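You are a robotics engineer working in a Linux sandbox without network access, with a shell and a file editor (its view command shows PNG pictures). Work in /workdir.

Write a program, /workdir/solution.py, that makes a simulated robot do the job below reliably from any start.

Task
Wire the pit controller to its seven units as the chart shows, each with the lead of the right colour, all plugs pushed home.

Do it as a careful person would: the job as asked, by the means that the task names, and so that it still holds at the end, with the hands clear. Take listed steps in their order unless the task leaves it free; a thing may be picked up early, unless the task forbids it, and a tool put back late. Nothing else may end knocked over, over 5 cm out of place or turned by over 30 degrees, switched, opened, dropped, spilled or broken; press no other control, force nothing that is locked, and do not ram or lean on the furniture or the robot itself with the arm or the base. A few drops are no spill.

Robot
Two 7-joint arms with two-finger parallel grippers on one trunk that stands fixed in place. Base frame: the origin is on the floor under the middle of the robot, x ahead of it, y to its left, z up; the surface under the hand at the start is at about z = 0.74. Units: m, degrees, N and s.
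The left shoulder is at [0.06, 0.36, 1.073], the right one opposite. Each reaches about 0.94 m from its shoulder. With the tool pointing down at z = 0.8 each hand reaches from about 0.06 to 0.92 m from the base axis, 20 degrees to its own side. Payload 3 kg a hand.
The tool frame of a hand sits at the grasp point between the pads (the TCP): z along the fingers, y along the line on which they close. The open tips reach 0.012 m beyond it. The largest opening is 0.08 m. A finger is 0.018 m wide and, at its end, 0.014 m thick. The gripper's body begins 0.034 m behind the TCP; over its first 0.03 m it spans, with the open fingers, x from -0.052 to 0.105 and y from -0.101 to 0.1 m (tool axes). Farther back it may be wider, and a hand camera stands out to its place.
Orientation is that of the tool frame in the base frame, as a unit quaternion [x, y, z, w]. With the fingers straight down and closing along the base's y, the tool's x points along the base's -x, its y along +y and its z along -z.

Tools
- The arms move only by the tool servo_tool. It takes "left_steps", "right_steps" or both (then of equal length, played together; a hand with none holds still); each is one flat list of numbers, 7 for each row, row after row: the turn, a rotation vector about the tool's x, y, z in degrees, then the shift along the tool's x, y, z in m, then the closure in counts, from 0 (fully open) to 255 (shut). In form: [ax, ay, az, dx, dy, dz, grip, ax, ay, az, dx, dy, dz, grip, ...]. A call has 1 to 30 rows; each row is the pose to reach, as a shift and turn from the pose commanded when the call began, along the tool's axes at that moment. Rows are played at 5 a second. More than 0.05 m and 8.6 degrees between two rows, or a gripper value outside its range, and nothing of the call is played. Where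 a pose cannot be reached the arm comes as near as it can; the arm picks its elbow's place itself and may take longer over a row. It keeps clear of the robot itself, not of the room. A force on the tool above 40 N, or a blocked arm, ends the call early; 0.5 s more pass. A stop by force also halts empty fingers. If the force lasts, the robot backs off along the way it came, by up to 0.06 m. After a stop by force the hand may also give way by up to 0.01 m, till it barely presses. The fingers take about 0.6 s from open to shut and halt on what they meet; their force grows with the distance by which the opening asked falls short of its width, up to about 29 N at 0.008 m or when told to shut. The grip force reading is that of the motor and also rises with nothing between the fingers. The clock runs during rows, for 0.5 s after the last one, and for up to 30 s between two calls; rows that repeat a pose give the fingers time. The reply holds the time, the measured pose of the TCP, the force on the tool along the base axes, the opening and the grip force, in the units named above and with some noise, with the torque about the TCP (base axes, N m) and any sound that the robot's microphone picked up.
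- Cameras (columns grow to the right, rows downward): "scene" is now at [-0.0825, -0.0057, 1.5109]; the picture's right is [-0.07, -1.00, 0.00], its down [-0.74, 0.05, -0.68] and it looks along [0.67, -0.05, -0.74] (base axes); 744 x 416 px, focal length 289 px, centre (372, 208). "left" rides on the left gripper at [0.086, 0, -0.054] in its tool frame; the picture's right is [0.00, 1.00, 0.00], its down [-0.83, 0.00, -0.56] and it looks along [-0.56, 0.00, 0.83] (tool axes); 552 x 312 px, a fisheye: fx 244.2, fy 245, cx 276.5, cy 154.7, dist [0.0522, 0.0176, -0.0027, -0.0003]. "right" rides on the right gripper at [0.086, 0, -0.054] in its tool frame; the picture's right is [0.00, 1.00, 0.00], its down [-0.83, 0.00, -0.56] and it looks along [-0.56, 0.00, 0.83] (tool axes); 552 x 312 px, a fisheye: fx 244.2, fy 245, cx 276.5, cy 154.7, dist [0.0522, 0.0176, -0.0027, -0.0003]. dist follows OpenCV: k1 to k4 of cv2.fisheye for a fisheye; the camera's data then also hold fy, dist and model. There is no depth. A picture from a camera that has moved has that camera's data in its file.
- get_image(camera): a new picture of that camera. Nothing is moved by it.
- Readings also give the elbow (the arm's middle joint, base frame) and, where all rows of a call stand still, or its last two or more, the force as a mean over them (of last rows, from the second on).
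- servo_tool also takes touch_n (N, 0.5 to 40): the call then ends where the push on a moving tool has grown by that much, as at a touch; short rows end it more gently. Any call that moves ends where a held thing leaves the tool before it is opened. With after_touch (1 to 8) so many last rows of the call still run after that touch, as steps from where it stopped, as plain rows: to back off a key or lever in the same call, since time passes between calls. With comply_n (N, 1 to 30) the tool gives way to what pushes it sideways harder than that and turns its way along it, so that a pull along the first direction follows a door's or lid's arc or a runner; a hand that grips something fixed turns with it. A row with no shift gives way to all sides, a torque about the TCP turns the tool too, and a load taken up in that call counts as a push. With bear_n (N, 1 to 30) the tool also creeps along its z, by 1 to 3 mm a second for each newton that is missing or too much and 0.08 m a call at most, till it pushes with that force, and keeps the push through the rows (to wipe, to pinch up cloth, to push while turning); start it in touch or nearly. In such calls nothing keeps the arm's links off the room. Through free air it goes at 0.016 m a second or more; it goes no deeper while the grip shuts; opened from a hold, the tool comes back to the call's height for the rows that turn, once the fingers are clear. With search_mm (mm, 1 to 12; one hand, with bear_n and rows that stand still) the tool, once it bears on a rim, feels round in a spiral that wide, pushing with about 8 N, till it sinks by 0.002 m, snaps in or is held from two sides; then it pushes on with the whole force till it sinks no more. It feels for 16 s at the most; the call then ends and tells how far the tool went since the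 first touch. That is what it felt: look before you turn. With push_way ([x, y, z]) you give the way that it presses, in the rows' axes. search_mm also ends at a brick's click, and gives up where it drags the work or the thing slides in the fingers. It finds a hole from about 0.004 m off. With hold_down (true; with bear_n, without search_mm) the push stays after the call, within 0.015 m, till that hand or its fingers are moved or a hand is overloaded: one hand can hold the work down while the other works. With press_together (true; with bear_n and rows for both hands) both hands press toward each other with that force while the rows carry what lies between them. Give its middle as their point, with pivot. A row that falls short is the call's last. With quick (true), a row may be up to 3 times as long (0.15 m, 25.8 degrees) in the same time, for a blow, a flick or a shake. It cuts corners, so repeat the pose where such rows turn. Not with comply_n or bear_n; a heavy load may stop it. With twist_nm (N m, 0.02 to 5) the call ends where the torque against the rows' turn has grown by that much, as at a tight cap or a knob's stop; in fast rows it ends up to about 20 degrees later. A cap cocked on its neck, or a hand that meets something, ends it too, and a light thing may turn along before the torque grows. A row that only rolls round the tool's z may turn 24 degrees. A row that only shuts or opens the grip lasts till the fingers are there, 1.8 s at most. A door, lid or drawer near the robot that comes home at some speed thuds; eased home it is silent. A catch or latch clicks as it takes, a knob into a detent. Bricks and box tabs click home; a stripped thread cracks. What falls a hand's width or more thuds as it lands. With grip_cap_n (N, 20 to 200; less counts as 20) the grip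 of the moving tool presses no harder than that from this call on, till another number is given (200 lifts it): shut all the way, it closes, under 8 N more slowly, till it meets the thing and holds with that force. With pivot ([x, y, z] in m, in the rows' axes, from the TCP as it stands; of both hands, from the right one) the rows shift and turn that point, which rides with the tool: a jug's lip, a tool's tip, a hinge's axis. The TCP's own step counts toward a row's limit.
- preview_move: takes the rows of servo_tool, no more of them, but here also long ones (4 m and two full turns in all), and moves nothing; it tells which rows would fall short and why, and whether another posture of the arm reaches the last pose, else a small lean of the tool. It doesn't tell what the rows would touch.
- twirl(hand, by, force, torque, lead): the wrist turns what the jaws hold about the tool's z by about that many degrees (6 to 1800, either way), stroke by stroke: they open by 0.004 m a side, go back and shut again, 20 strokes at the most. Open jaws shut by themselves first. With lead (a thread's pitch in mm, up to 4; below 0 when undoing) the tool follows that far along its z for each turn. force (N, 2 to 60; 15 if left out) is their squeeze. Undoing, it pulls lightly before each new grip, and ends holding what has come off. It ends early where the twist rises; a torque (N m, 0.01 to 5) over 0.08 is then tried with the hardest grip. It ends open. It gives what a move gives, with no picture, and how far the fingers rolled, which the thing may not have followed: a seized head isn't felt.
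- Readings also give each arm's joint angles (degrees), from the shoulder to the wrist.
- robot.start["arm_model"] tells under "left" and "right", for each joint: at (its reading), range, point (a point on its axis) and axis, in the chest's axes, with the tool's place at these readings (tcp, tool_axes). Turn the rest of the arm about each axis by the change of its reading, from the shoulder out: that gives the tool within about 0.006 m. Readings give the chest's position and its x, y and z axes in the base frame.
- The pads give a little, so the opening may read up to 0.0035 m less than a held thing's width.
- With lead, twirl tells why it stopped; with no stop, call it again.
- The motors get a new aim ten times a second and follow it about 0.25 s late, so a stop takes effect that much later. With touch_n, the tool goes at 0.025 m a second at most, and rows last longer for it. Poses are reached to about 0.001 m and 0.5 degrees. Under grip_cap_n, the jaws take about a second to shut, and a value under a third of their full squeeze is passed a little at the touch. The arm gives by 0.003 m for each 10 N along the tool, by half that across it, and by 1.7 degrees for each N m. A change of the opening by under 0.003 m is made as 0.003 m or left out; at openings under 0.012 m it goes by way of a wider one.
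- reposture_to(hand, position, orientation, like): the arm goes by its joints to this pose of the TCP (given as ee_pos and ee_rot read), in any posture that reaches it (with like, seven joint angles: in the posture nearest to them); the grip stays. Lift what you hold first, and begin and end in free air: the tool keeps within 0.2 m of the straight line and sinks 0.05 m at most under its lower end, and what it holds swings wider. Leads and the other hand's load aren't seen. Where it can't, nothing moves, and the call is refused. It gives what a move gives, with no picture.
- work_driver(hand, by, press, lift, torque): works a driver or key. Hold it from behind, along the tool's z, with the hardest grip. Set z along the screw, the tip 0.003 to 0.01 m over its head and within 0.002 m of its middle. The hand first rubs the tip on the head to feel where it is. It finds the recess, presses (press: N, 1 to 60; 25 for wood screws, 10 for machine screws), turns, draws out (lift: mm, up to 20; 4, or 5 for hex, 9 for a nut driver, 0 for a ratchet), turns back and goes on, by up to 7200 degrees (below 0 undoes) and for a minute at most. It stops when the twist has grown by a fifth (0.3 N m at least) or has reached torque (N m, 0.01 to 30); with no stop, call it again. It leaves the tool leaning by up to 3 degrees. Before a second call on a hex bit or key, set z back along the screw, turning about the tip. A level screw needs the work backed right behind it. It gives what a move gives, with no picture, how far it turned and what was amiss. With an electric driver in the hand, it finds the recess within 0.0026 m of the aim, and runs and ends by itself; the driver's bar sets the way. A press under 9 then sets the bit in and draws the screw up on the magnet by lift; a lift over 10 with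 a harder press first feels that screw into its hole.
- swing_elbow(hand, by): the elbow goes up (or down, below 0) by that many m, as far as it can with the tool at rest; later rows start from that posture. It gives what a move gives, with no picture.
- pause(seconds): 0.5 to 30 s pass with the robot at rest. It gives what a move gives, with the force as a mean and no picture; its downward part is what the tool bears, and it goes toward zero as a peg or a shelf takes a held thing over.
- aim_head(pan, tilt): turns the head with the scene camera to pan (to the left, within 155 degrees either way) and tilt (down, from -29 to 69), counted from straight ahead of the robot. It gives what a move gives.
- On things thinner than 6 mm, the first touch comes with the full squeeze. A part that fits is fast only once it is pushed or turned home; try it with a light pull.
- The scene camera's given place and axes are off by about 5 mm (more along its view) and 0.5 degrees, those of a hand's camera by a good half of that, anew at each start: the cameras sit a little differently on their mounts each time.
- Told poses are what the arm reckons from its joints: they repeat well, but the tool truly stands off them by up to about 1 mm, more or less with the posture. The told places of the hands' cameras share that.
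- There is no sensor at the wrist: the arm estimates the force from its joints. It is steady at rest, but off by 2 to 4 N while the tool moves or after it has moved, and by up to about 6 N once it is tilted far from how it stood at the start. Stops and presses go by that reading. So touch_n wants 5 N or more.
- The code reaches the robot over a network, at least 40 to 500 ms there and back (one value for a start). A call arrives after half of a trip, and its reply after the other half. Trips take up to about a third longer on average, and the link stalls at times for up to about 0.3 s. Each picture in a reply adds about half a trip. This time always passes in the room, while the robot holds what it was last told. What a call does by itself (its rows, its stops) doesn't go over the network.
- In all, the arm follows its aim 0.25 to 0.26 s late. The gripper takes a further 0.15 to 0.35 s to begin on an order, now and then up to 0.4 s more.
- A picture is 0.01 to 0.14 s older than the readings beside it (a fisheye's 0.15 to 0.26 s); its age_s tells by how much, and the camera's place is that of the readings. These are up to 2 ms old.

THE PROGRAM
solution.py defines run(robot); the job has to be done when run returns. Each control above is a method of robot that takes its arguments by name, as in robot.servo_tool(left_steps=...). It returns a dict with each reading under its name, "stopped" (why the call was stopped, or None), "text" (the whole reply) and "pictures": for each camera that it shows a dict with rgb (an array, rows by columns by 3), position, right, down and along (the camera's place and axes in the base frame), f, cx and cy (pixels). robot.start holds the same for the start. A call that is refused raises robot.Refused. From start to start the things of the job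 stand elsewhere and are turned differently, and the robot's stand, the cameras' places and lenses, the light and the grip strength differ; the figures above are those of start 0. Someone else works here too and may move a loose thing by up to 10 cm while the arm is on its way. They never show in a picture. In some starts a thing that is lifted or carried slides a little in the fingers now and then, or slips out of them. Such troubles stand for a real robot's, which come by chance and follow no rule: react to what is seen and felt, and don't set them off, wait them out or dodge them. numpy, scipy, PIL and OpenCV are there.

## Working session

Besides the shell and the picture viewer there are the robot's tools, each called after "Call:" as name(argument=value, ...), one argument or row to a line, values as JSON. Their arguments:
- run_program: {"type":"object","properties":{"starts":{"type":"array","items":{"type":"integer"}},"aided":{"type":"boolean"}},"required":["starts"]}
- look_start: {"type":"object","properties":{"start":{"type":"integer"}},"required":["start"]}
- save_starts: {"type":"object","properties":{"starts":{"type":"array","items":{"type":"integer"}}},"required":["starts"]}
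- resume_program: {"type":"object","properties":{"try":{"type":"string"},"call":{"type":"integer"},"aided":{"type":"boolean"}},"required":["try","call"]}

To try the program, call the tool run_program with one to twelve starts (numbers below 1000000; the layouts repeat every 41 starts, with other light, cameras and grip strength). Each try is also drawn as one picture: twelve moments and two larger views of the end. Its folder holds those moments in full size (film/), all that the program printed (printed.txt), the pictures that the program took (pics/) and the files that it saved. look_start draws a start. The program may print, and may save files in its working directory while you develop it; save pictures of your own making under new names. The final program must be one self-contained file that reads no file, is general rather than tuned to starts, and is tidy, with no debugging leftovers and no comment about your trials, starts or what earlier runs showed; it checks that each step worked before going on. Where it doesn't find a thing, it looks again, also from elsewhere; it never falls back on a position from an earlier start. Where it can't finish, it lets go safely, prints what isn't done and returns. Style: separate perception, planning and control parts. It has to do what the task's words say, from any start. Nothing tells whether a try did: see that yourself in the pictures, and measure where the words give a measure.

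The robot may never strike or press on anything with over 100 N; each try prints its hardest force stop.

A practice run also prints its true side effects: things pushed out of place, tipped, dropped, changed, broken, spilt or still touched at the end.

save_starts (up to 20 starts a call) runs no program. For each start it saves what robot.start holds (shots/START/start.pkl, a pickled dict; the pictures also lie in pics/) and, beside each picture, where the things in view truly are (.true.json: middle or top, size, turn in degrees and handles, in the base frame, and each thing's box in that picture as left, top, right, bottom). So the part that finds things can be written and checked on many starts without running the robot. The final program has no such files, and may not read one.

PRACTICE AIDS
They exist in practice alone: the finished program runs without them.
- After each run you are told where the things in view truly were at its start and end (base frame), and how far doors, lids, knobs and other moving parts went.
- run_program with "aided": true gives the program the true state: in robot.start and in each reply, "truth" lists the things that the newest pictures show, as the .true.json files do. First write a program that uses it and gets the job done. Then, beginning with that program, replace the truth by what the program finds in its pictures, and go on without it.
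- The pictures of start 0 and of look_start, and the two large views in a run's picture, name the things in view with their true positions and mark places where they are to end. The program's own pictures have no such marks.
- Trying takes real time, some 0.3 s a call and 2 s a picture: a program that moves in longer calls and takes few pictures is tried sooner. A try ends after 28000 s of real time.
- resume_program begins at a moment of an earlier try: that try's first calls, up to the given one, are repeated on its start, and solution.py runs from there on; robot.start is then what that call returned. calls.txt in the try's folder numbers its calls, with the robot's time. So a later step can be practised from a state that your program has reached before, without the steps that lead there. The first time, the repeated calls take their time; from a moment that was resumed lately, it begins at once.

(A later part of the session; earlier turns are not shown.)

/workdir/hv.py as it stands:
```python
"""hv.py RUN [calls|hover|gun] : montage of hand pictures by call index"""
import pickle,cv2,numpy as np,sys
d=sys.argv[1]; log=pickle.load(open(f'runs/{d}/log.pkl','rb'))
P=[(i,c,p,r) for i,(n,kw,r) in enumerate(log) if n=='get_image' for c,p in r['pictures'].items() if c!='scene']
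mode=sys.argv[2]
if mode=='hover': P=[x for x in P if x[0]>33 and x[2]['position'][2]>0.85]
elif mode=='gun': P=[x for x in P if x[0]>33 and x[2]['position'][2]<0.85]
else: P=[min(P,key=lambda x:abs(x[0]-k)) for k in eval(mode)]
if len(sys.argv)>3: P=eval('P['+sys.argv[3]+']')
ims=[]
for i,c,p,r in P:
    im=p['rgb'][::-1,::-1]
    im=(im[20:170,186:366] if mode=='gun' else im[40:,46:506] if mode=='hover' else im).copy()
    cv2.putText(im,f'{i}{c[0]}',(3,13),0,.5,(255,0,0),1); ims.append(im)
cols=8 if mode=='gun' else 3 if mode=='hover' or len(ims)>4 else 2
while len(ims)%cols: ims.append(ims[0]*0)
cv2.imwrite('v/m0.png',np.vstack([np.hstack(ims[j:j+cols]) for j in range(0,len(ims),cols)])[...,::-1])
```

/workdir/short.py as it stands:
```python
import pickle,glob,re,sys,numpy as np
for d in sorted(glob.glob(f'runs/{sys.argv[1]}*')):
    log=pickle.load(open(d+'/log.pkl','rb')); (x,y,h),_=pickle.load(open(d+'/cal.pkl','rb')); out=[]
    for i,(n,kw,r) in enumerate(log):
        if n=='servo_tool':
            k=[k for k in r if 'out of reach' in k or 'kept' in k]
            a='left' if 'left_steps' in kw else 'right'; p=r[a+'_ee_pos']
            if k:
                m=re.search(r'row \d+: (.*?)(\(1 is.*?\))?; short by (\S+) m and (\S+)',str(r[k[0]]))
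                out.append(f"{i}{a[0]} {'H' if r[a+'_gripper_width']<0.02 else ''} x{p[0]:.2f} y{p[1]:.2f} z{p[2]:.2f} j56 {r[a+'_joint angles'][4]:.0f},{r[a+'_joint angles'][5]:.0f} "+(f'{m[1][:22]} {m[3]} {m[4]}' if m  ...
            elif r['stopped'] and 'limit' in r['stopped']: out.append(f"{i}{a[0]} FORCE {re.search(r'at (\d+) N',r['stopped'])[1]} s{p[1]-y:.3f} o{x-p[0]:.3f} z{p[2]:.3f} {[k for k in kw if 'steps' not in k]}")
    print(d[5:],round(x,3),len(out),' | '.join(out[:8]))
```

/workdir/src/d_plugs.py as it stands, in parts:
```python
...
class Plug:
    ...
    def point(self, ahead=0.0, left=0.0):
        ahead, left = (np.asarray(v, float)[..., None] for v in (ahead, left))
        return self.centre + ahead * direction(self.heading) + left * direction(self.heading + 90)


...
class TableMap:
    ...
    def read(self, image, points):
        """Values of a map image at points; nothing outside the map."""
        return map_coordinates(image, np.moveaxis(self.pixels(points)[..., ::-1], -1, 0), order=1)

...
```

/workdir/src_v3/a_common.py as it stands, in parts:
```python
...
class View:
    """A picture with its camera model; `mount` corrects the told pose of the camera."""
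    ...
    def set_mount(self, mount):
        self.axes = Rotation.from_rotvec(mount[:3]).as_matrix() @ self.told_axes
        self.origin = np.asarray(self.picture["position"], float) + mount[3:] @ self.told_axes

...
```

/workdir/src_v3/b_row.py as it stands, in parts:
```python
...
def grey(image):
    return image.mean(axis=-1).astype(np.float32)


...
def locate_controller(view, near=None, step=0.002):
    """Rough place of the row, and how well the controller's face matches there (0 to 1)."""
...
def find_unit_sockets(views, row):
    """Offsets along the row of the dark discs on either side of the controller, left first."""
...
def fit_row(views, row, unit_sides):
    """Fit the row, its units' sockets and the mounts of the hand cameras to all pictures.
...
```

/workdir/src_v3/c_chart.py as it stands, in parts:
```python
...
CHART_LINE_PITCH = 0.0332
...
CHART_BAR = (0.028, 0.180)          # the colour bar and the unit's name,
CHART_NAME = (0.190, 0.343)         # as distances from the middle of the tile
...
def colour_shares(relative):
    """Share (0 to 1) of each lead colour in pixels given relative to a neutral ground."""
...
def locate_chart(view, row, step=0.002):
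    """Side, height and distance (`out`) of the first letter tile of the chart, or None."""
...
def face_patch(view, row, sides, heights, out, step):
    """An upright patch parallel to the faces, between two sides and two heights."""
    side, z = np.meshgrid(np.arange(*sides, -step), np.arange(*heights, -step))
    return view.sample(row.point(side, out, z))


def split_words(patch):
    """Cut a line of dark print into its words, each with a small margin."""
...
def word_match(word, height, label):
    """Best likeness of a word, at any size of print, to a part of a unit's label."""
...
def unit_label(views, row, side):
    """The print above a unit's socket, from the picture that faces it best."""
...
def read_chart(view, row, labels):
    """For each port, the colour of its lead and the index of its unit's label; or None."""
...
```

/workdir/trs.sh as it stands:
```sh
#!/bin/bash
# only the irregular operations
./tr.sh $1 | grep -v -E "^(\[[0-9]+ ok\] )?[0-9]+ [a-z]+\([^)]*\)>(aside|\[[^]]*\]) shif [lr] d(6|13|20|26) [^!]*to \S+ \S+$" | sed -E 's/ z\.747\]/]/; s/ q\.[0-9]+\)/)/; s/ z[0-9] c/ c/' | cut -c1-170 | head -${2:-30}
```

```bash
cd /workdir && cat src/b_row.py | sed -n '1,140p'; sed -n '30,116p' src/c_chart.py
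```

```text
# =============================================================================
# Perception: the row of sockets
# =============================================================================

def grey(image):
    return image.mean(axis=-1).astype(np.float32)


def port_sides():
    return (3 - np.arange(len(PORTS))) * SOCKET_PITCH


def controller_pattern(step):
    """The lower part of the controller's face with the table before it, and its heights."""
    half = CONTROLLER_WIDTH / 2
    sides = np.arange(half + 0.04, -half - 0.04, -step)
    heights = np.arange(SOCKET_Z + 0.032, TABLE_Z - 0.02, -step)
    side, z = np.meshgrid(sides, heights)
    pattern = np.where((abs(side) < half) & (z > TABLE_Z), 0.0, 1.0)
    for port in port_sides():
        pattern[np.hypot(side - port, z - SOCKET_Z) < DISC_RADIUS] = 0.8
        pattern[(abs(side - port) < 0.008) & (z > SOCKET_Z + 0.013)] = 0.6
    return cv2.GaussianBlur(pattern.astype(np.float32), (0, 0), 1.0), sides, heights


def locate_controller(view, near=None, step=0.002):
    """Rough place of the row, and how well the controller's face matches there (0 to 1)."""
    pattern, sides, heights = controller_pattern(step)
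    if near is None:
        xs, ys = np.arange(0.45, 1.0, step), np.arange(0.7, -0.7, -step)
    else:
        xs, ys = near.x + np.arange(-0.03, 0.03, step), near.y + np.arange(0.21, -0.21, -step)
    y, z = np.meshgrid(ys, heights)
    best = (None, -1.0)
    for x in xs:
        strip = grey(view.sample(np.stack([np.full_like(y, x), y, z], axis=-1)))
        match = cv2.matchTemplate(strip, pattern, cv2.TM_CCOEFF_NORMED)[0]
        if match.max() > best[1]:
            best = (Row(x, ys[match.argmax()] - sides[0]), match.max())
    return best


def disc_match(view, row, sides, heights):
    """Likeness of the face plane to a light socket disc (dark ones are negative), on a grid."""
    step = abs(sides[1] - sides[0])
    pad = int(round((DISC_RADIUS + 0.003) / step))
    offsets = np.arange(-pad, pad + 1) * step
    radius = np.hypot(*np.meshgrid(offsets, offsets))
    disc = (0.5 + 0.5 * np.tanh((DISC_RADIUS - radius) / 0.001)).astype(np.float32)
    ring = ((radius > 0.0055) & (radius < DISC_RADIUS + 0.003)).astype(np.float32)
    side, z = np.meshgrid(sides[0] + np.arange(-pad, len(sides) + pad) * step,
                          heights[0] + np.arange(-pad, len(heights) + pad) * step)
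    points = row.point(side, 0.0, z)
    match = cv2.matchTemplate(grey(view.sample(points)), disc, cv2.TM_CCOEFF_NORMED, mask=ring)
    whole = cv2.erode(view.sees(points).astype(np.uint8), np.ones(disc.shape, np.uint8))
    return np.where(np.isfinite(match) & (whole[pad:-pad, pad:-pad] > 0), match, 0.0)


def find_unit_sockets(views, row):
    """Offsets along the row of the dark discs on either side of the controller, left first."""
    sides = np.arange(-0.6, 0.6, 0.001)
    heights = SOCKET_Z + np.arange(-0.008, 0.0081, 0.001)
    found = []
    for view in views:
        match = (-disc_match(view, row, sides, heights)).max(axis=0)
        match[abs(sides) < CONTROLLER_WIDTH / 2 + 0.015] = 0
        while match.max() > 0.85:
            side = sides[match.argmax()]
            found.append((np.linalg.norm(row.point(side) - view.origin), side))
            match[abs(sides - side) < 0.03] = 0
    units = []
    for _, side in sorted(found):
        if all(abs(side - other) > 0.03 for other in units):
            units.append(side)
    return np.array(sorted(units, reverse=True))


def measure_disc(view, row, side, reach):
    """Pixel of the middle of the socket disc within `reach` of its expected place, or None."""
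    to_camera = view.origin - row.point(side)
    distance = np.linalg.norm(to_camera)
    if distance > 0.36 or -to_camera @ row.inward < 0.5 * distance:
        return None
    offsets = np.arange(-reach, reach + 1e-6, 0.0005)
    match = disc_match(view, row, side + offsets, SOCKET_Z + offsets)
    if abs(side) > CONTROLLER_WIDTH / 2:
        match = -match
    i, j = np.unravel_index(match.argmax(), match.shape)
    if match[i, j] < 0.88 or not (0 < i < len(offsets) - 1 and 0 < j < len(offsets) - 1):
        return None

    def peak(a, b, c):
        return 0.0005 * 0.5 * (a - c) / min(a - 2 * b + c, -1e-9)

    return view.project(row.point(side + offsets[j] + peak(*match[i, j - 1:j + 2]), 0.0,
                                  SOCKET_Z + offsets[i] + peak(*match[i - 1:i + 2, j])))


def fit_row(views, row, unit_sides):
    """Fit the row, its units' sockets and the mounts of the hand cameras to all pictures.

    `views` holds a list of pictures for each hand. Returns the row, the units' offsets,
    the mounts, and the pixel errors of each hand.
    """
    hands = list(views)
    spread = np.r_[np.full(3, np.radians(0.35)), np.full(3, 0.0025)]

    def unpack(v):
        mounts = {hand: v[4 + 6 * i:10 + 6 * i] * spread for i, hand in enumerate(hands)}
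        for hand in hands:
            for view in views[hand]:
                view.set_mount(mounts[hand])
        return Row(*v[:3]), np.r_[port_sides(), v[4 + 6 * len(hands):]], mounts

    def pixel_errors(v, sightings):
        fitted, sides, _ = unpack(v)
        sockets = fitted.point(sides, 0.0, SOCKET_Z + v[3] * 0.0006)
        return {hand: np.concatenate([(view.project(sockets[k]) - pixels).ravel()
                                      for view, k, pixels in sightings[hand]] or [np.zeros(0)])
                for hand in hands}

    def residuals(v, sightings):
        errors = np.concatenate(list(pixel_errors(v, sightings).values())) / 0.5
        return np.r_[errors / (1 + (errors / 3) ** 2) ** 0.25, v[3:4 + 6 * len(hands)], v[2] / 3]

    v = np.r_[row.x, row.y, row.heading, 0.0, np.zeros(6 * len(hands)), unit_sides]
    for reach in (0.012, 0.004):
        row, sides, _ = unpack(v)
        sightings = {hand: [] for hand in hands}
        for hand in hands:
            for view in views[hand]:
                pixels = [measure_disc(view, row, side, reach) for side in sides]
                seen = [k for k, pixel in enumerate(pixels) if pixel is not None]
                if seen:
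                    sightings[hand].append((view, seen, np.array([pixels[k] for k in seen])))
        v = least_squares(residuals, v, args=(sightings,), x_scale="jac").x
    row, sides, mounts = unpack(v)
    return row, sides[len(PORTS):], mounts, pixel_errors(v, sightings)




def locate_chart(view, row, step=0.002):
    """Side, height and distance (`out`) of the first letter tile of the chart, or None."""
    side, drop = np.meshgrid(np.arange(-0.045, 0.02, step),
                             np.arange(-0.02, len(PORTS) * CHART_LINE_PITCH - 0.012, step))
    pattern = np.ones(side.shape, np.float32)
    for line in range(len(PORTS)):
        across, down = abs(side), abs(drop - line * CHART_LINE_PITCH)
        pattern[(across < CHART_TILE[0] / 2) & (down < CHART_TILE[1] / 2)] = 0.0
        pattern[(across < 0.008) & (down < 0.008)] = 0.45
    pattern = cv2.GaussianBlur(pattern, (0, 0), 0.8)
    sides, heights = np.arange(0.4, -0.3, -step), np.arange(1.25, 0.8, -step)
    grid_side, grid_z = np.meshgrid(sides, heights)
    best, tile = 0.7, None
    for out in np.arange(-0.10, -0.26, -0.005):
        image = grey(view.sample(row.point(grid_side, out, grid_z)))
        _, score, _, (j, i) = cv2.minMaxLoc(cv2.matchTemplate(image, pattern, cv2.TM_CCOEFF_NORMED))
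        if score > best:
            best, tile = score, (sides[j] + side[0, 0], heights[i] + drop[0, 0], out)
    return tile


def face_patch(view, row, sides, heights, out, step):
    """An upright patch parallel to the faces, between two sides and two heights."""
    side, z = np.meshgrid(np.arange(*sides, -step), np.arange(*heights, -step))
    return view.sample(row.point(side, out, z))


def split_words(patch):
    """Cut a line of dark print into its words, each with a small margin."""
    ink = ramp(patch, np.percentile(patch, 80), np.percentile(patch, 3))
    rows = np.flatnonzero(ink.mean(axis=1) > 0.4 * ink.mean(axis=1).max())
    columns = np.flatnonzero(ink[rows].max(axis=0) > 0.5)
    words = np.split(columns, np.flatnonzero(np.diff(columns) > 0.33 * len(rows)) + 1)
    return [(patch[max(rows[0] - 2, 0):rows[-1] + 3, max(word[0] - 2, 0):word[-1] + 3], len(rows))
            for word in words if len(word) > len(rows)]


def word_match(word, height, label):
    """Best likeness of a word, at any size of print, to a part of a unit's label."""
    best = 0.0
    for scale in np.geomspace(13, 30, 24) / height:
        resized = cv2.resize(word, None, fx=scale, fy=scale, interpolation=cv2.INTER_LINEAR)
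        if resized.shape[0] < label.shape[0] and resized.shape[1] < label.shape[1]:
            best = max(best, cv2.matchTemplate(label, resized, cv2.TM_CCOEFF_NORMED).max())
    return best


def unit_label(views, row, side):
    """The print above a unit's socket, from the picture that faces it best."""
    def slant(view):
        way = row.point(side) - view.origin
        return np.linalg.norm(way) ** 2 / (way @ row.inward) ** 1.5

    corners = row.point(side + np.array([-0.04, 0.04]), 0.0, UNIT_TOP)
    view = min(views, key=lambda v: slant(v) + (not v.sees(corners).all()))
    patch = face_patch(view, row, (side + 0.042, side - 0.042), (UNIT_TOP + 0.004, SOCKET_Z + 0.008),
                       0.0, 0.0005)
    return cv2.GaussianBlur(grey(patch), (0, 0), 1.0)


def read_chart(view, row, labels):
    """For each port, the colour of its lead and the index of its unit's label; or None."""
    tile = locate_chart(view, row)
    if tile is None:
        return None
    side, top, out = tile
    colour_fit = np.zeros((len(PORTS), len(COLOURS)))
    name_fit = np.zeros((len(PORTS), len(labels)))
    for line in range(len(PORTS)):
        z = top - line * CHART_LINE_PITCH
        name = face_patch(view, row, side - np.array(CHART_NAME), (z + 0.014, z - 0.014), out, 0.0005)
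        bar = face_patch(view, row, side - np.array(CHART_BAR), (z + 0.005, z - 0.005), out, 0.001)
        paper = np.percentile(name.reshape(-1, 3), 80, axis=0)
        shares = colour_shares(np.median(bar, axis=(0, 1), keepdims=True) / (0.72 * paper))
        colour_fit[line] = [shares[colour].item() for colour in COLOURS]
        words = split_words(grey(name))
        if words:
            name_fit[line] = [np.mean([word_match(*word, label) for word in words]) for label in labels]
    lines, colours = linear_sum_assignment(-colour_fit)
    _, units = linear_sum_assignment(-name_fit)
    if colour_fit[lines, colours].min() < 0.3 or name_fit[lines, units].min() < 0.6:
        return None
    return [(COLOURS[colour], unit) for colour, unit in zip(colours, units)]
```

```bash
cd /workdir && cat > t13.py <<'E'
"""t13.py RUN... replay the survey offline and tell where it fails"""
import pickle,sys,glob
for f in sorted(glob.glob('src/[a-d]_*.py')): exec(open(f).read())
for d in sys.argv[1:]:
    log=pickle.load(open(f'runs/{d}/log.pkl','rb'))
    P=[(c,p) for n,kw,r in log if n=='get_image' for c,p in r['pictures'].items()]
    k=0
    while k+15<=len(P) and P[k][0]=='scene':
        row,sc=locate_controller(View(P[k][1])); views={'left':[View(p) for c,p in P[k+1:k+8]],'right':[View(p) for c,p in P[k+8:k+15]]}; k+=15
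        ov,uv,_,_,pv,_,cv=zip(*views.values())
        row,s2=max((locate_controller(v,near=row) for v in pv),key=lambda f:f[1])
        us=find_unit_sockets(uv,row); s=f'{d} {sc:.2f} {s2:.2f} {np.round(us,3)}'
        if len(us)==7:
            row,us,m,err=fit_row({n:v[1:-1] for n,v in views.items()},row,us)
            s+=str([(len(e),round(float(np.median(abs(e))),2)) for e in err.values()])
            for n in views:
                for v in views[n]: v.set_mount(m[n])
            labels=[unit_label(uv+pv,row,x) for x in us]
            ch=[read_chart(v,row,labels) for v in cv]; s+=str([c and ''.join(f'{a[0]}{b}' for a,b in c) for c in ch])
        print(s)
E
python3 t13.py 017_start118 017_start91
```

```text
017_start118 0.80 0.83 [ 0.387  0.293  0.204 -0.183 -0.254 -0.326 -0.398][(46, 0.29), (74, 0.14)][None, None]
017_start118 0.80 0.85 [ 0.39   0.296  0.206 -0.181 -0.253 -0.325 -0.397][(60, 0.12), (70, 0.23)][None, None]
017_start118 0.80 0.84 [ 0.381  0.284  0.192 -0.186 -0.26  -0.334 -0.409][(64, 0.16), (68, 0.17)][None, None]
017_start91 0.76 0.82 [ 0.388  0.287  0.191 -0.185 -0.257 -0.328 -0.4  ][(70, 0.18), (76, 0.3)]['y2b0r1g4p3w6b5', 'y2b0r1g4p3w6b5']
```

```bash
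cd /workdir && cat > t14.py <<'E'
"""t14.py RUN: chart reading details"""
import pickle,sys,glob
for f in sorted(glob.glob('src/[a-d]_*.py')): exec(open(f).read())
np.set_printoptions(precision=2,suppress=True,linewidth=200)
def prep(d,k=0):
    log=pickle.load(open(f'runs/{d}/log.pkl','rb'))
    P=[(c,p) for n,kw,r in log if n=='get_image' for c,p in r['pictures'].items()]
    row,sc=locate_controller(View(P[k][1])); views={'left':[View(p) for c,p in P[k+1:k+8]],'right':[View(p) for c,p in P[k+8:k+15]]}
    ov,uv,_,_,pv,_,cv=zip(*views.values())
    row,s2=max((locate_controller(v,near=row) for v in pv),key=lambda f:f[1])
    us=find_unit_sockets(uv,row); row,us,m,err=fit_row({n:v[1:-1] for n,v in views.items()},row,us)
    for n in views:
        for v in views[n]: v.set_mount(m[n])
    return row,cv,[unit_label(uv+pv,row,x) for x in us]
if __name__=='__main__':
  row,cv,labels=prep(sys.argv[1]); ims=[]
  for view in cv:
    tile=locate_chart(view,row); print(tile)
    ims.append(np.clip(view.rgb[::-1,::-1],0,255).astype(np.uint8))
    if tile is None: continue
    side,top,out=tile
    for line in range(7):
        z = top - line * CHART_LINE_PITCH
        name = face_patch(view, row, side - np.array(CHART_NAME), (z + 0.014, z - 0.014), out, 0.0005)
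        bar = face_patch(view, row, side - np.array(CHART_BAR), (z + 0.005, z - 0.005), out, 0.001)
        paper = np.percentile(name.reshape(-1, 3), 80, axis=0); rel=np.median(bar, axis=(0, 1), keepdims=True) / (0.72 * paper)
        shares = colour_shares(rel); words = split_words(grey(name))
        print(rel.ravel(),cv2.cvtColor(rel.astype(np.float32),cv2.COLOR_RGB2HSV).ravel(),max(shares,key=lambda c:shares[c].item()),round(max(s.item() for s in shares.values()),2),len(words),np.array([np.mean([word_match(*word, label) for word in words]) for label in labels]))
  cv2.imwrite('v/m0.png',np.hstack(ims)[...,::-1])
E
python3 t14.py 017_start118
```

```text
None
(np.float64(0.14499999999999985), np.float64(1.0819999999999999), np.float64(-0.18000000000000008))
[1.35 1.18 0.3 ] [50.1   0.78  1.35] yellow 1.0 1 [0.43 0.39 0.35 0.38 0.38 0.37 0.34]
[0.35 0.35 0.39] [232.53   0.11   0.39] black 1.0 2 [0.96 0.5  0.55 0.52 0.57 0.58 0.48]
[1.18 0.39 0.35] [2.31 0.7  1.18] red 1.0 2 [0.55 0.91 0.43 0.63 0.58 0.49 0.56]
[0.41 0.87 0.54] [136.72   0.53   0.87] green 1.0 2 [0.6  0.57 0.51 0.6  0.94 0.63 0.52]
[0.77 0.56 1.02] [266.9    0.45   1.02] purple 1.0 2 [0.51 0.54 0.45 0.89 0.52 0.52 0.54]
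[1.4  1.42 1.44] [218.91   0.02   1.44] white 1.0 2 [0.48 0.53 0.45 0.52 0.5  0.56 0.91]
[0.36 0.62 1.16] [220.9    0.69   1.16] blue 1.0 3 [0.64 0.64 0.61 0.71 0.69 0.83 0.71]
```

View /workdir/v/m0.png

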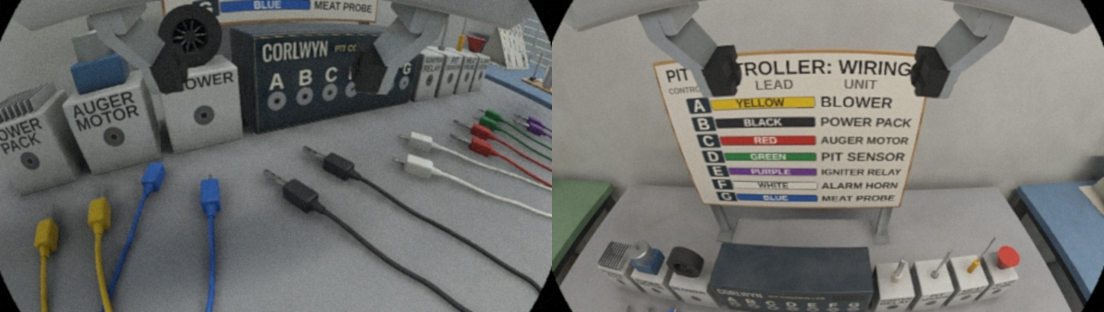

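```bash
cd /workdir && python3 - <<'E'
import pickle,numpy as np
log=pickle.load(open('runs/017_start118/log.pkl','rb'))
for i in list(range(10,19))+list(range(46,51)):
    n,kw,r=log[i]
    if n=='get_image':
        for c,p in r['pictures'].items(): print(i,c,np.round(p['position'],3),p.get('age_s'),round(float(p['rgb'].mean()),2),r['text'][:80].replace('\n',' '))
    else: print(i,n,r['time_s'],np.round(r['left_ee_pos'],3),r['stopped'],len(kw.get('left_steps',[]))//7)
print([ (i,p.get('age_s')) for i,(n,kw,r) in enumerate(log) if n=='get_image' for c,p in r['pictures'].items()][:16])
E
python3 hv.py 017_start118 "[4,6,8,10,12,14,16,47,49]"
```

```text
10 servo_tool 13.1 [0.529 0.193 0.86 ] None 7
11 left [0.449 0.249 0.89 ] 0.243 101.59 taken
12 servo_tool 14.3 [0.54  0.149 0.86 ] None 7
13 left [0.45  0.192 0.882] 0.218 101.64 taken
14 servo_tool 15.3 [0.54  0.148 0.858] None 9
15 left [0.448 0.188 0.879] 0.215 111.8 taken
16 servo_tool 16.2 [0.539 0.147 0.862] None 10
17 left [0.448 0.187 0.884] 0.223 98.34 taken
18 servo_tool 17.3 [0.539 0.148 0.87 ] None 1
46 left [0.448 0.056 0.864] 0.216 105.81 taken
47 servo_tool 57.0 [0.511 0.045 0.86 ] None 6
48 left [ 0.426 -0.003  0.89 ] 0.237 107.12 taken
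49 servo_tool 59.5 [0.6   0.056 1.2  ] None 9
50 left [0.5   0.056 1.222] 0.219 119.65 taken
[(3, 0.109), (5, 0.211), (7, 0.222), (9, 0.235), (11, 0.243), (13, 0.218), (15, 0.215), (17, 0.223), (22, 0.232), (24, 0.252), (26, 0.252), (28, 0.241), (30, 0.23), (32, 0.241), (34, 0.223), (36, 0.118)]
```

View /workdir/v/m0.png

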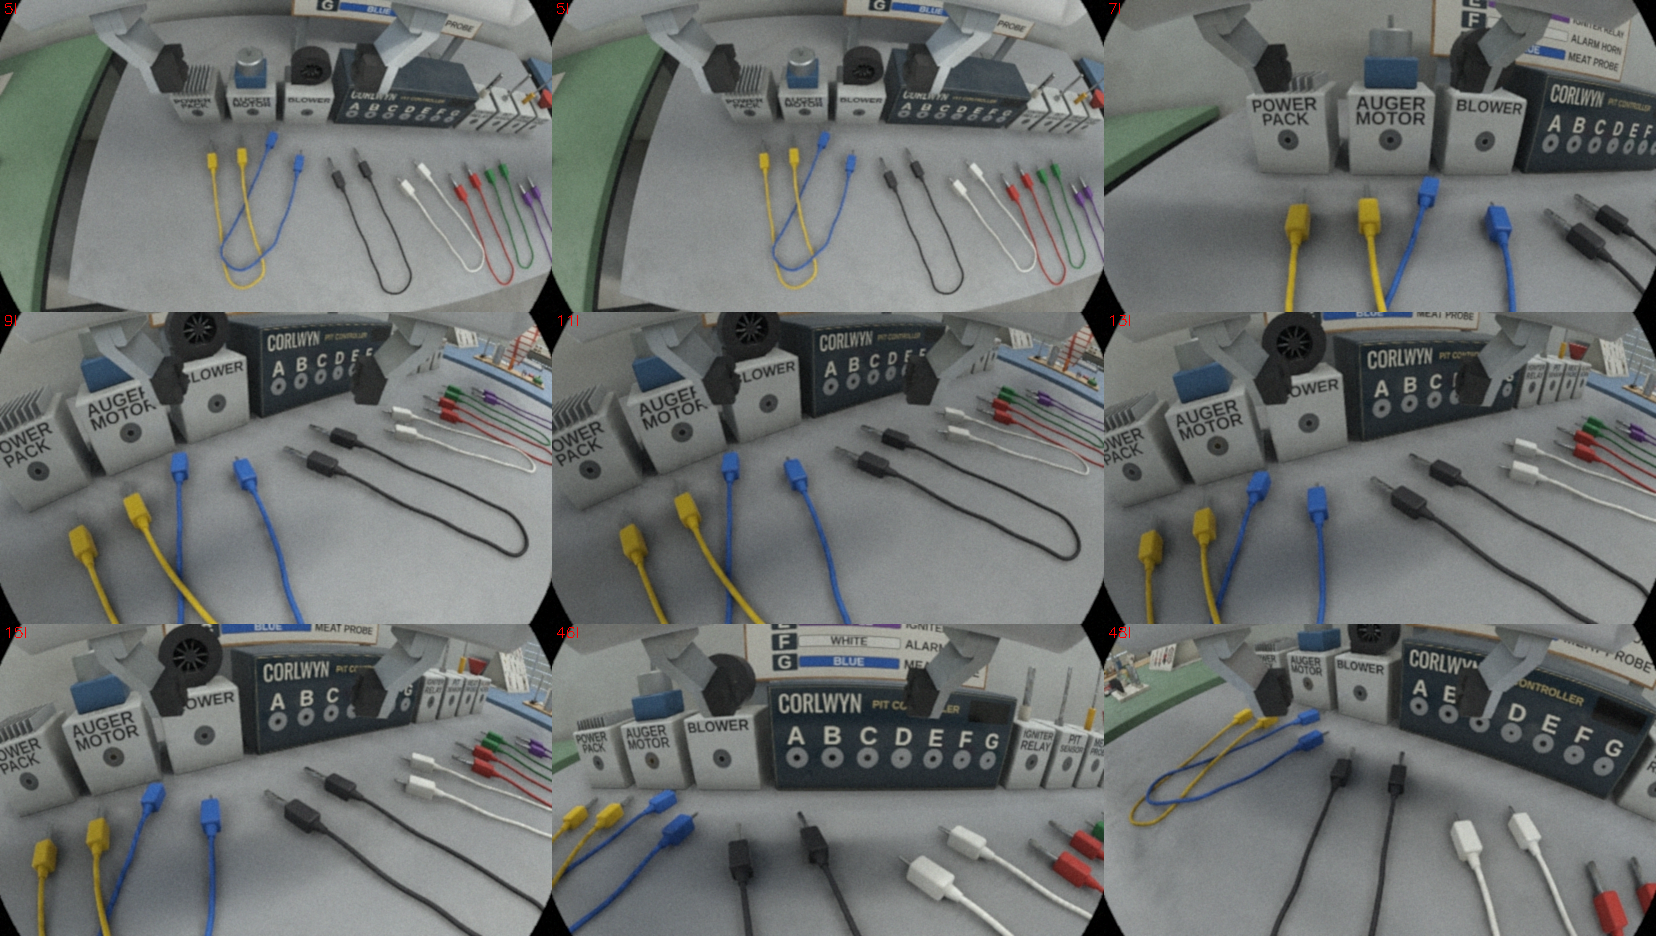

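```bash
cd /workdir && python3 - <<'E'
import pickle,numpy as np
log=pickle.load(open('runs/017_start118/log.pkl','rb'))
print(log[0][2]['left_ee_pos'],log[0][2]['right_ee_pos'])
for i in (1,2,4,8,10,12,18):
    n,kw,r=log[i]
    print(i,n,r['time_s'],list(kw),r['left_ee_pos'],r['right_ee_pos'],r['left_joint angles'],r['stopped']); 
    if i in(1,2,10): print('   ',r['text'][:420].replace('\n',' | '))
E
```

```text
[0.6369, 0.2698, 1.1268] [0.4977, -0.1814, 1.1197]
1 servo_tool 2.0 ['left_steps'] [0.4488, 0.5003, 1.0701] [0.4978, -0.1814, 1.1193] [-6.5, -23.9, -12.6, 143.0, -5.6, 60.4, -15.3] None
    time_s: 2.0 | left_ee_pos: [0.4488, 0.5003, 1.0701] | left_ee_rot: [0.0, 1.0, -0.001, 0.002] | left_force: [1.2, 0.9, -0.5] | left_moment: [0.02, 0.04, -0.09] | left_gripper_width: 0.08 | left_grip_force: 0.1 | left_joint angles: [-6.5, -23.9, -12.6, 143.0, -5.6, 60.4, -15.3] | left_elbow: [0.0041, 0.3721, 1.3941] | right_ee_pos: [0.4978, -0.1814, 1.1193] | right_ee_rot: [0.0, 1.0, 0.0, 0.0] | right_force: [0.8, 0.4, -0.5] | right_moment: [
2 servo_tool 4.2 ['right_steps'] [0.4493, 0.5001, 1.0701] [0.4498, -0.5, 1.0706] [-6.5, -23.8, -12.4, 142.9, -5.7, 60.4, -15.0] None
    time_s: 4.2 | left_ee_pos: [0.4493, 0.5001, 1.0701] | left_ee_rot: [0.0, 1.0, 0.0, 0.001] | left_force: [1.0, 1.3, -1.4] | left_moment: [-0.11, 0.07, -0.03] | left_gripper_width: 0.08 | left_grip_force: 0.0 | left_joint angles: [-6.5, -23.8, -12.4, 142.9, -5.7, 60.4, -15.0] | left_elbow: [0.0051, 0.3721, 1.3951] | right_ee_pos: [0.4498, -0.5, 1.0706] | right_ee_rot: [-0.001, 1.0, 0.002, 0.001] | right_force: [-0.5, 1.2, 0.7] | right_moment:
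4 servo_tool 7.3 ['left_steps'] [0.5099, 0.2248, 1.06] [0.4497, -0.5002, 1.0701] [7.7, -7.1, 7.7, 126.7, 4.0, 70.1, 13.7] None
8 servo_tool 12.2 ['left_steps'] [0.5293, 0.195, 0.86] [0.4495, -0.4998, 1.0701] [44.1, 31.0, -37.7, 116.8, -131.1, -32.7, 116.9] None
10 servo_tool 13.1 ['left_steps'] [0.5291, 0.1929, 0.8599] [0.4496, -0.4999, 1.0701] [44.6, 31.1, -38.1, 116.7, -131.1, -32.7, 117.8] None
    time_s: 13.1 | left_ee_pos: [0.5291, 0.1929, 0.8599] | left_ee_rot: [0.294, 0.947, -0.039, 0.124] | left_force: [0.3, 0.6, -0.7] | left_moment: [-0.21, 0.11, -0.07] | left_gripper_width: 0.08 | left_grip_force: 0.1 | left_joint angles: [44.6, 31.1, -38.1, 116.7, -131.1, -32.7, 117.8] | left_elbow: [0.2521, 0.2419, 1.3101] | left hand out of reach, approached as far as the arm can: row 1 (row 1: joint 6, 7 at its end (1 is at the shoul
12 servo_tool 14.3 ['left_steps'] [0.5402, 0.1494, 0.8595] [0.4495, -0.5001, 1.0699] [62.3, 37.4, -53.5, 118.6, -113.4, -32.9, 118.7] None
18 servo_tool 17.3 ['left_steps', 'touch_n'] [0.5387, 0.1477, 0.8704] [0.4498, -0.4999, 1.0702] [64.7, 36.1, -55.8, 120.0, -112.7, -32.6, 119.3] None
```

```bash
cd /workdir && cat > t15.py <<'E'
import sys; a=sys.argv[1:]
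from t14 import *
for d in a:
    row,cv,labels=prep(d); s=d
    for v in cv:
        t=locate_chart(v,row)
        if t is None: s+=' None'; continue
        r=row.point(t[0]-np.array([0,.19,.343]),t[2],t[1]+0.014)-v.origin; r2=row.point(t[0],t[2],t[1]-0.22)-v.origin
        s+=f' {np.round(t,3)} slope {(r@v.axes[1]/(r@v.axes[2])).max():.2f} {r2@v.axes[1]/(r2@v.axes[2]):.2f} {read_chart(v,row,labels) is not None}'
    print(s)
E
python3 t15.py 012_start44 012_start46 012_start59 012_start67 012_start77 012_start78 017_start91 017_start96; python3 short.py 017 | cut -c1-200 | head -30; ./trs.sh 017_start91; ./trs.sh 017_start96; python3 ins.py 017_start91 017_start96 | sed -E 's/ +/ /g'
```

```text
012_start44 [ 0.14  1.08 -0.18] slope 0.25 -0.24 True [ 0.14  1.08 -0.18] slope 0.25 -0.24 True
012_start46 [ 0.14  1.09 -0.17] slope 0.29 -0.20 True [ 0.14  1.08 -0.18] slope 0.27 -0.21 True
012_start59 [ 0.15  1.08 -0.18] slope 0.25 -0.23 True [ 0.14  1.08 -0.18] slope 0.25 -0.22 True
012_start67 [ 0.14  1.09 -0.17] slope 0.26 -0.24 True [ 0.14  1.08 -0.18] slope 0.26 -0.23 True
012_start77 [ 0.15  1.08 -0.18] slope 0.28 -0.21 True [ 0.14  1.08 -0.18] slope 0.25 -0.23 True
012_start78 [ 0.15  1.08 -0.18] slope 0.26 -0.23 True [ 0.14  1.08 -0.18] slope 0.25 -0.23 True
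017_start91 [ 0.15  1.08 -0.18] slope 0.26 -0.23 True [ 0.14  1.08 -0.18] slope 0.25 -0.23 True
017_start96 [ 0.15  1.08 -0.18] slope 0.28 -0.20 True [ 0.14  1.08 -0.18] slope 0.26 -0.21 True
(black red green white purple blue yellow)
[2 ok] 138 red(s-.166 o.110 h17)>LIFT noplan
179 red(s-.113 o.128 h17)>LIFT shif l d13 c.30 to s.262 o.090
[1 ok] 210 red(s.264 o.094 h2)>S.285 _insert!w14.6 [s.289 o.131 z.791] plug l d23 c.15 FAIL
278 white  notfound
282 green(s-.236 o.070 h-49)>S.000 _insert!w14.3 [s-.001 o.063 z.787] plug r d26 turn10 c.33 FAIL
[2 ok] 343 white(s-.098 o.171 h-46)>LIFT _carry!w14.3 [s-.092 o.175 z.771]  STOP shif r d6 turn15 V c.85 to s-.375 o.105 FAIL
359 white(s.016 o.149 h17)>LIFT shif r d13 V c.10 to s-.113 o.105
[4 ok]
(black red green purple white blue yellow)
[2 ok] 125 red(s-.148 o.089 h26)>LIFT shif l d13 V c.14 to s.050 o.105
[1 ok] 156 red(s.231 o.133 h14)>S.285 w19.8 shif l d6 V c.13 to s.250 o.090
230 green(s-.241 o.170 h-79)>LIFT shif r d20 V c.48 to s-.250 o.105
[1 ok] 502 yellow(s.399 o.061 h56)>S.190 w29.3 shif l d20 turn-45 c1.64 to s.300 o.165 FAIL
512 yellow(s.393 o.060 h56)>S.190 _carry!w13.8 [s.350 o.099 z.862]  STOP shif l d34 turn-30 c1.99 to s.287 o.180 FAIL
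527 yellow(s.366 o.052 h42)>S.190 w3.0 shif l d154 V c2.17 to s.275 o.150
[1 ok]
017_start91 16
 219 red l h2 t0 z4: T31.2 S28.0(17s 4.0,4.8) P29.9 P29.5 P30.2 P18.2 P19.6 P-8.5 P28.1 P108.2 | 291 gre r h-49 t10 z2: T17.2 S7.5(18s -1.7,0.2) P6.9 P7.3 P4.6 P4.9 P4.7 P4.0 P-0.8 P-0.3 P-1.0 P-0.7 P-0.9 P37.4
 384 whi r hite(s-0.105 t0 z2: T14.2 S5.0(18s -0.8,-0.8) P4.9 P0.3* | 448 pur r h82 t0 z2: T30.0 S11.9(4s 0.0,-0.2) P10.5 P10.6 P0.0* 
 559 yel l h65 t10 z2: T18.7 S9.8(6s -1.7,1.1) P1.6 P2.0 P-2.6* 
017_start96 14
 99 bla l h20 t0 z2: T15.7 S9.3(10s -1.3,-1.1) P9.3 P-1.8* | 256 gre r h-13 t0 z2: T12.5 S4.0(10s -1.3,-0.6) P3.9 P-1.0* 
 272 gre r h60 t0 z4: T13.2 S5.4(10s -1.8,2.0) P6.0 P0.9* | 333 pur r h53 t0 z2: T26.5 S10.9(13s -0.6,-2.4) P10.4 P8.5 P8.5 P-1.9*
 459 blu r h-74 t0 z2: T16.6 S8.3(5s -1.0,2.7) P8.9 P3.0* | 494 yel l h-8 t0 z2: T28.9 S19.9(3s 0.3,1.8) P18.0 P18.2 P-0.1* Traceback (most recent call last):
  File "/workdir/short.py", line 3, in <module>
    log=pickle.load(open(d+'/log.pkl','rb')); (x,y,h),_=pickle.load(open(d+'/cal.pkl','rb')); out=[]
                                                                    ~~~~^^^^^^^^^^^^^^^^^^^
FileNotFoundError: [Errno 2] No such file or directory: 'runs/017_start118/cal.pkl'
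```

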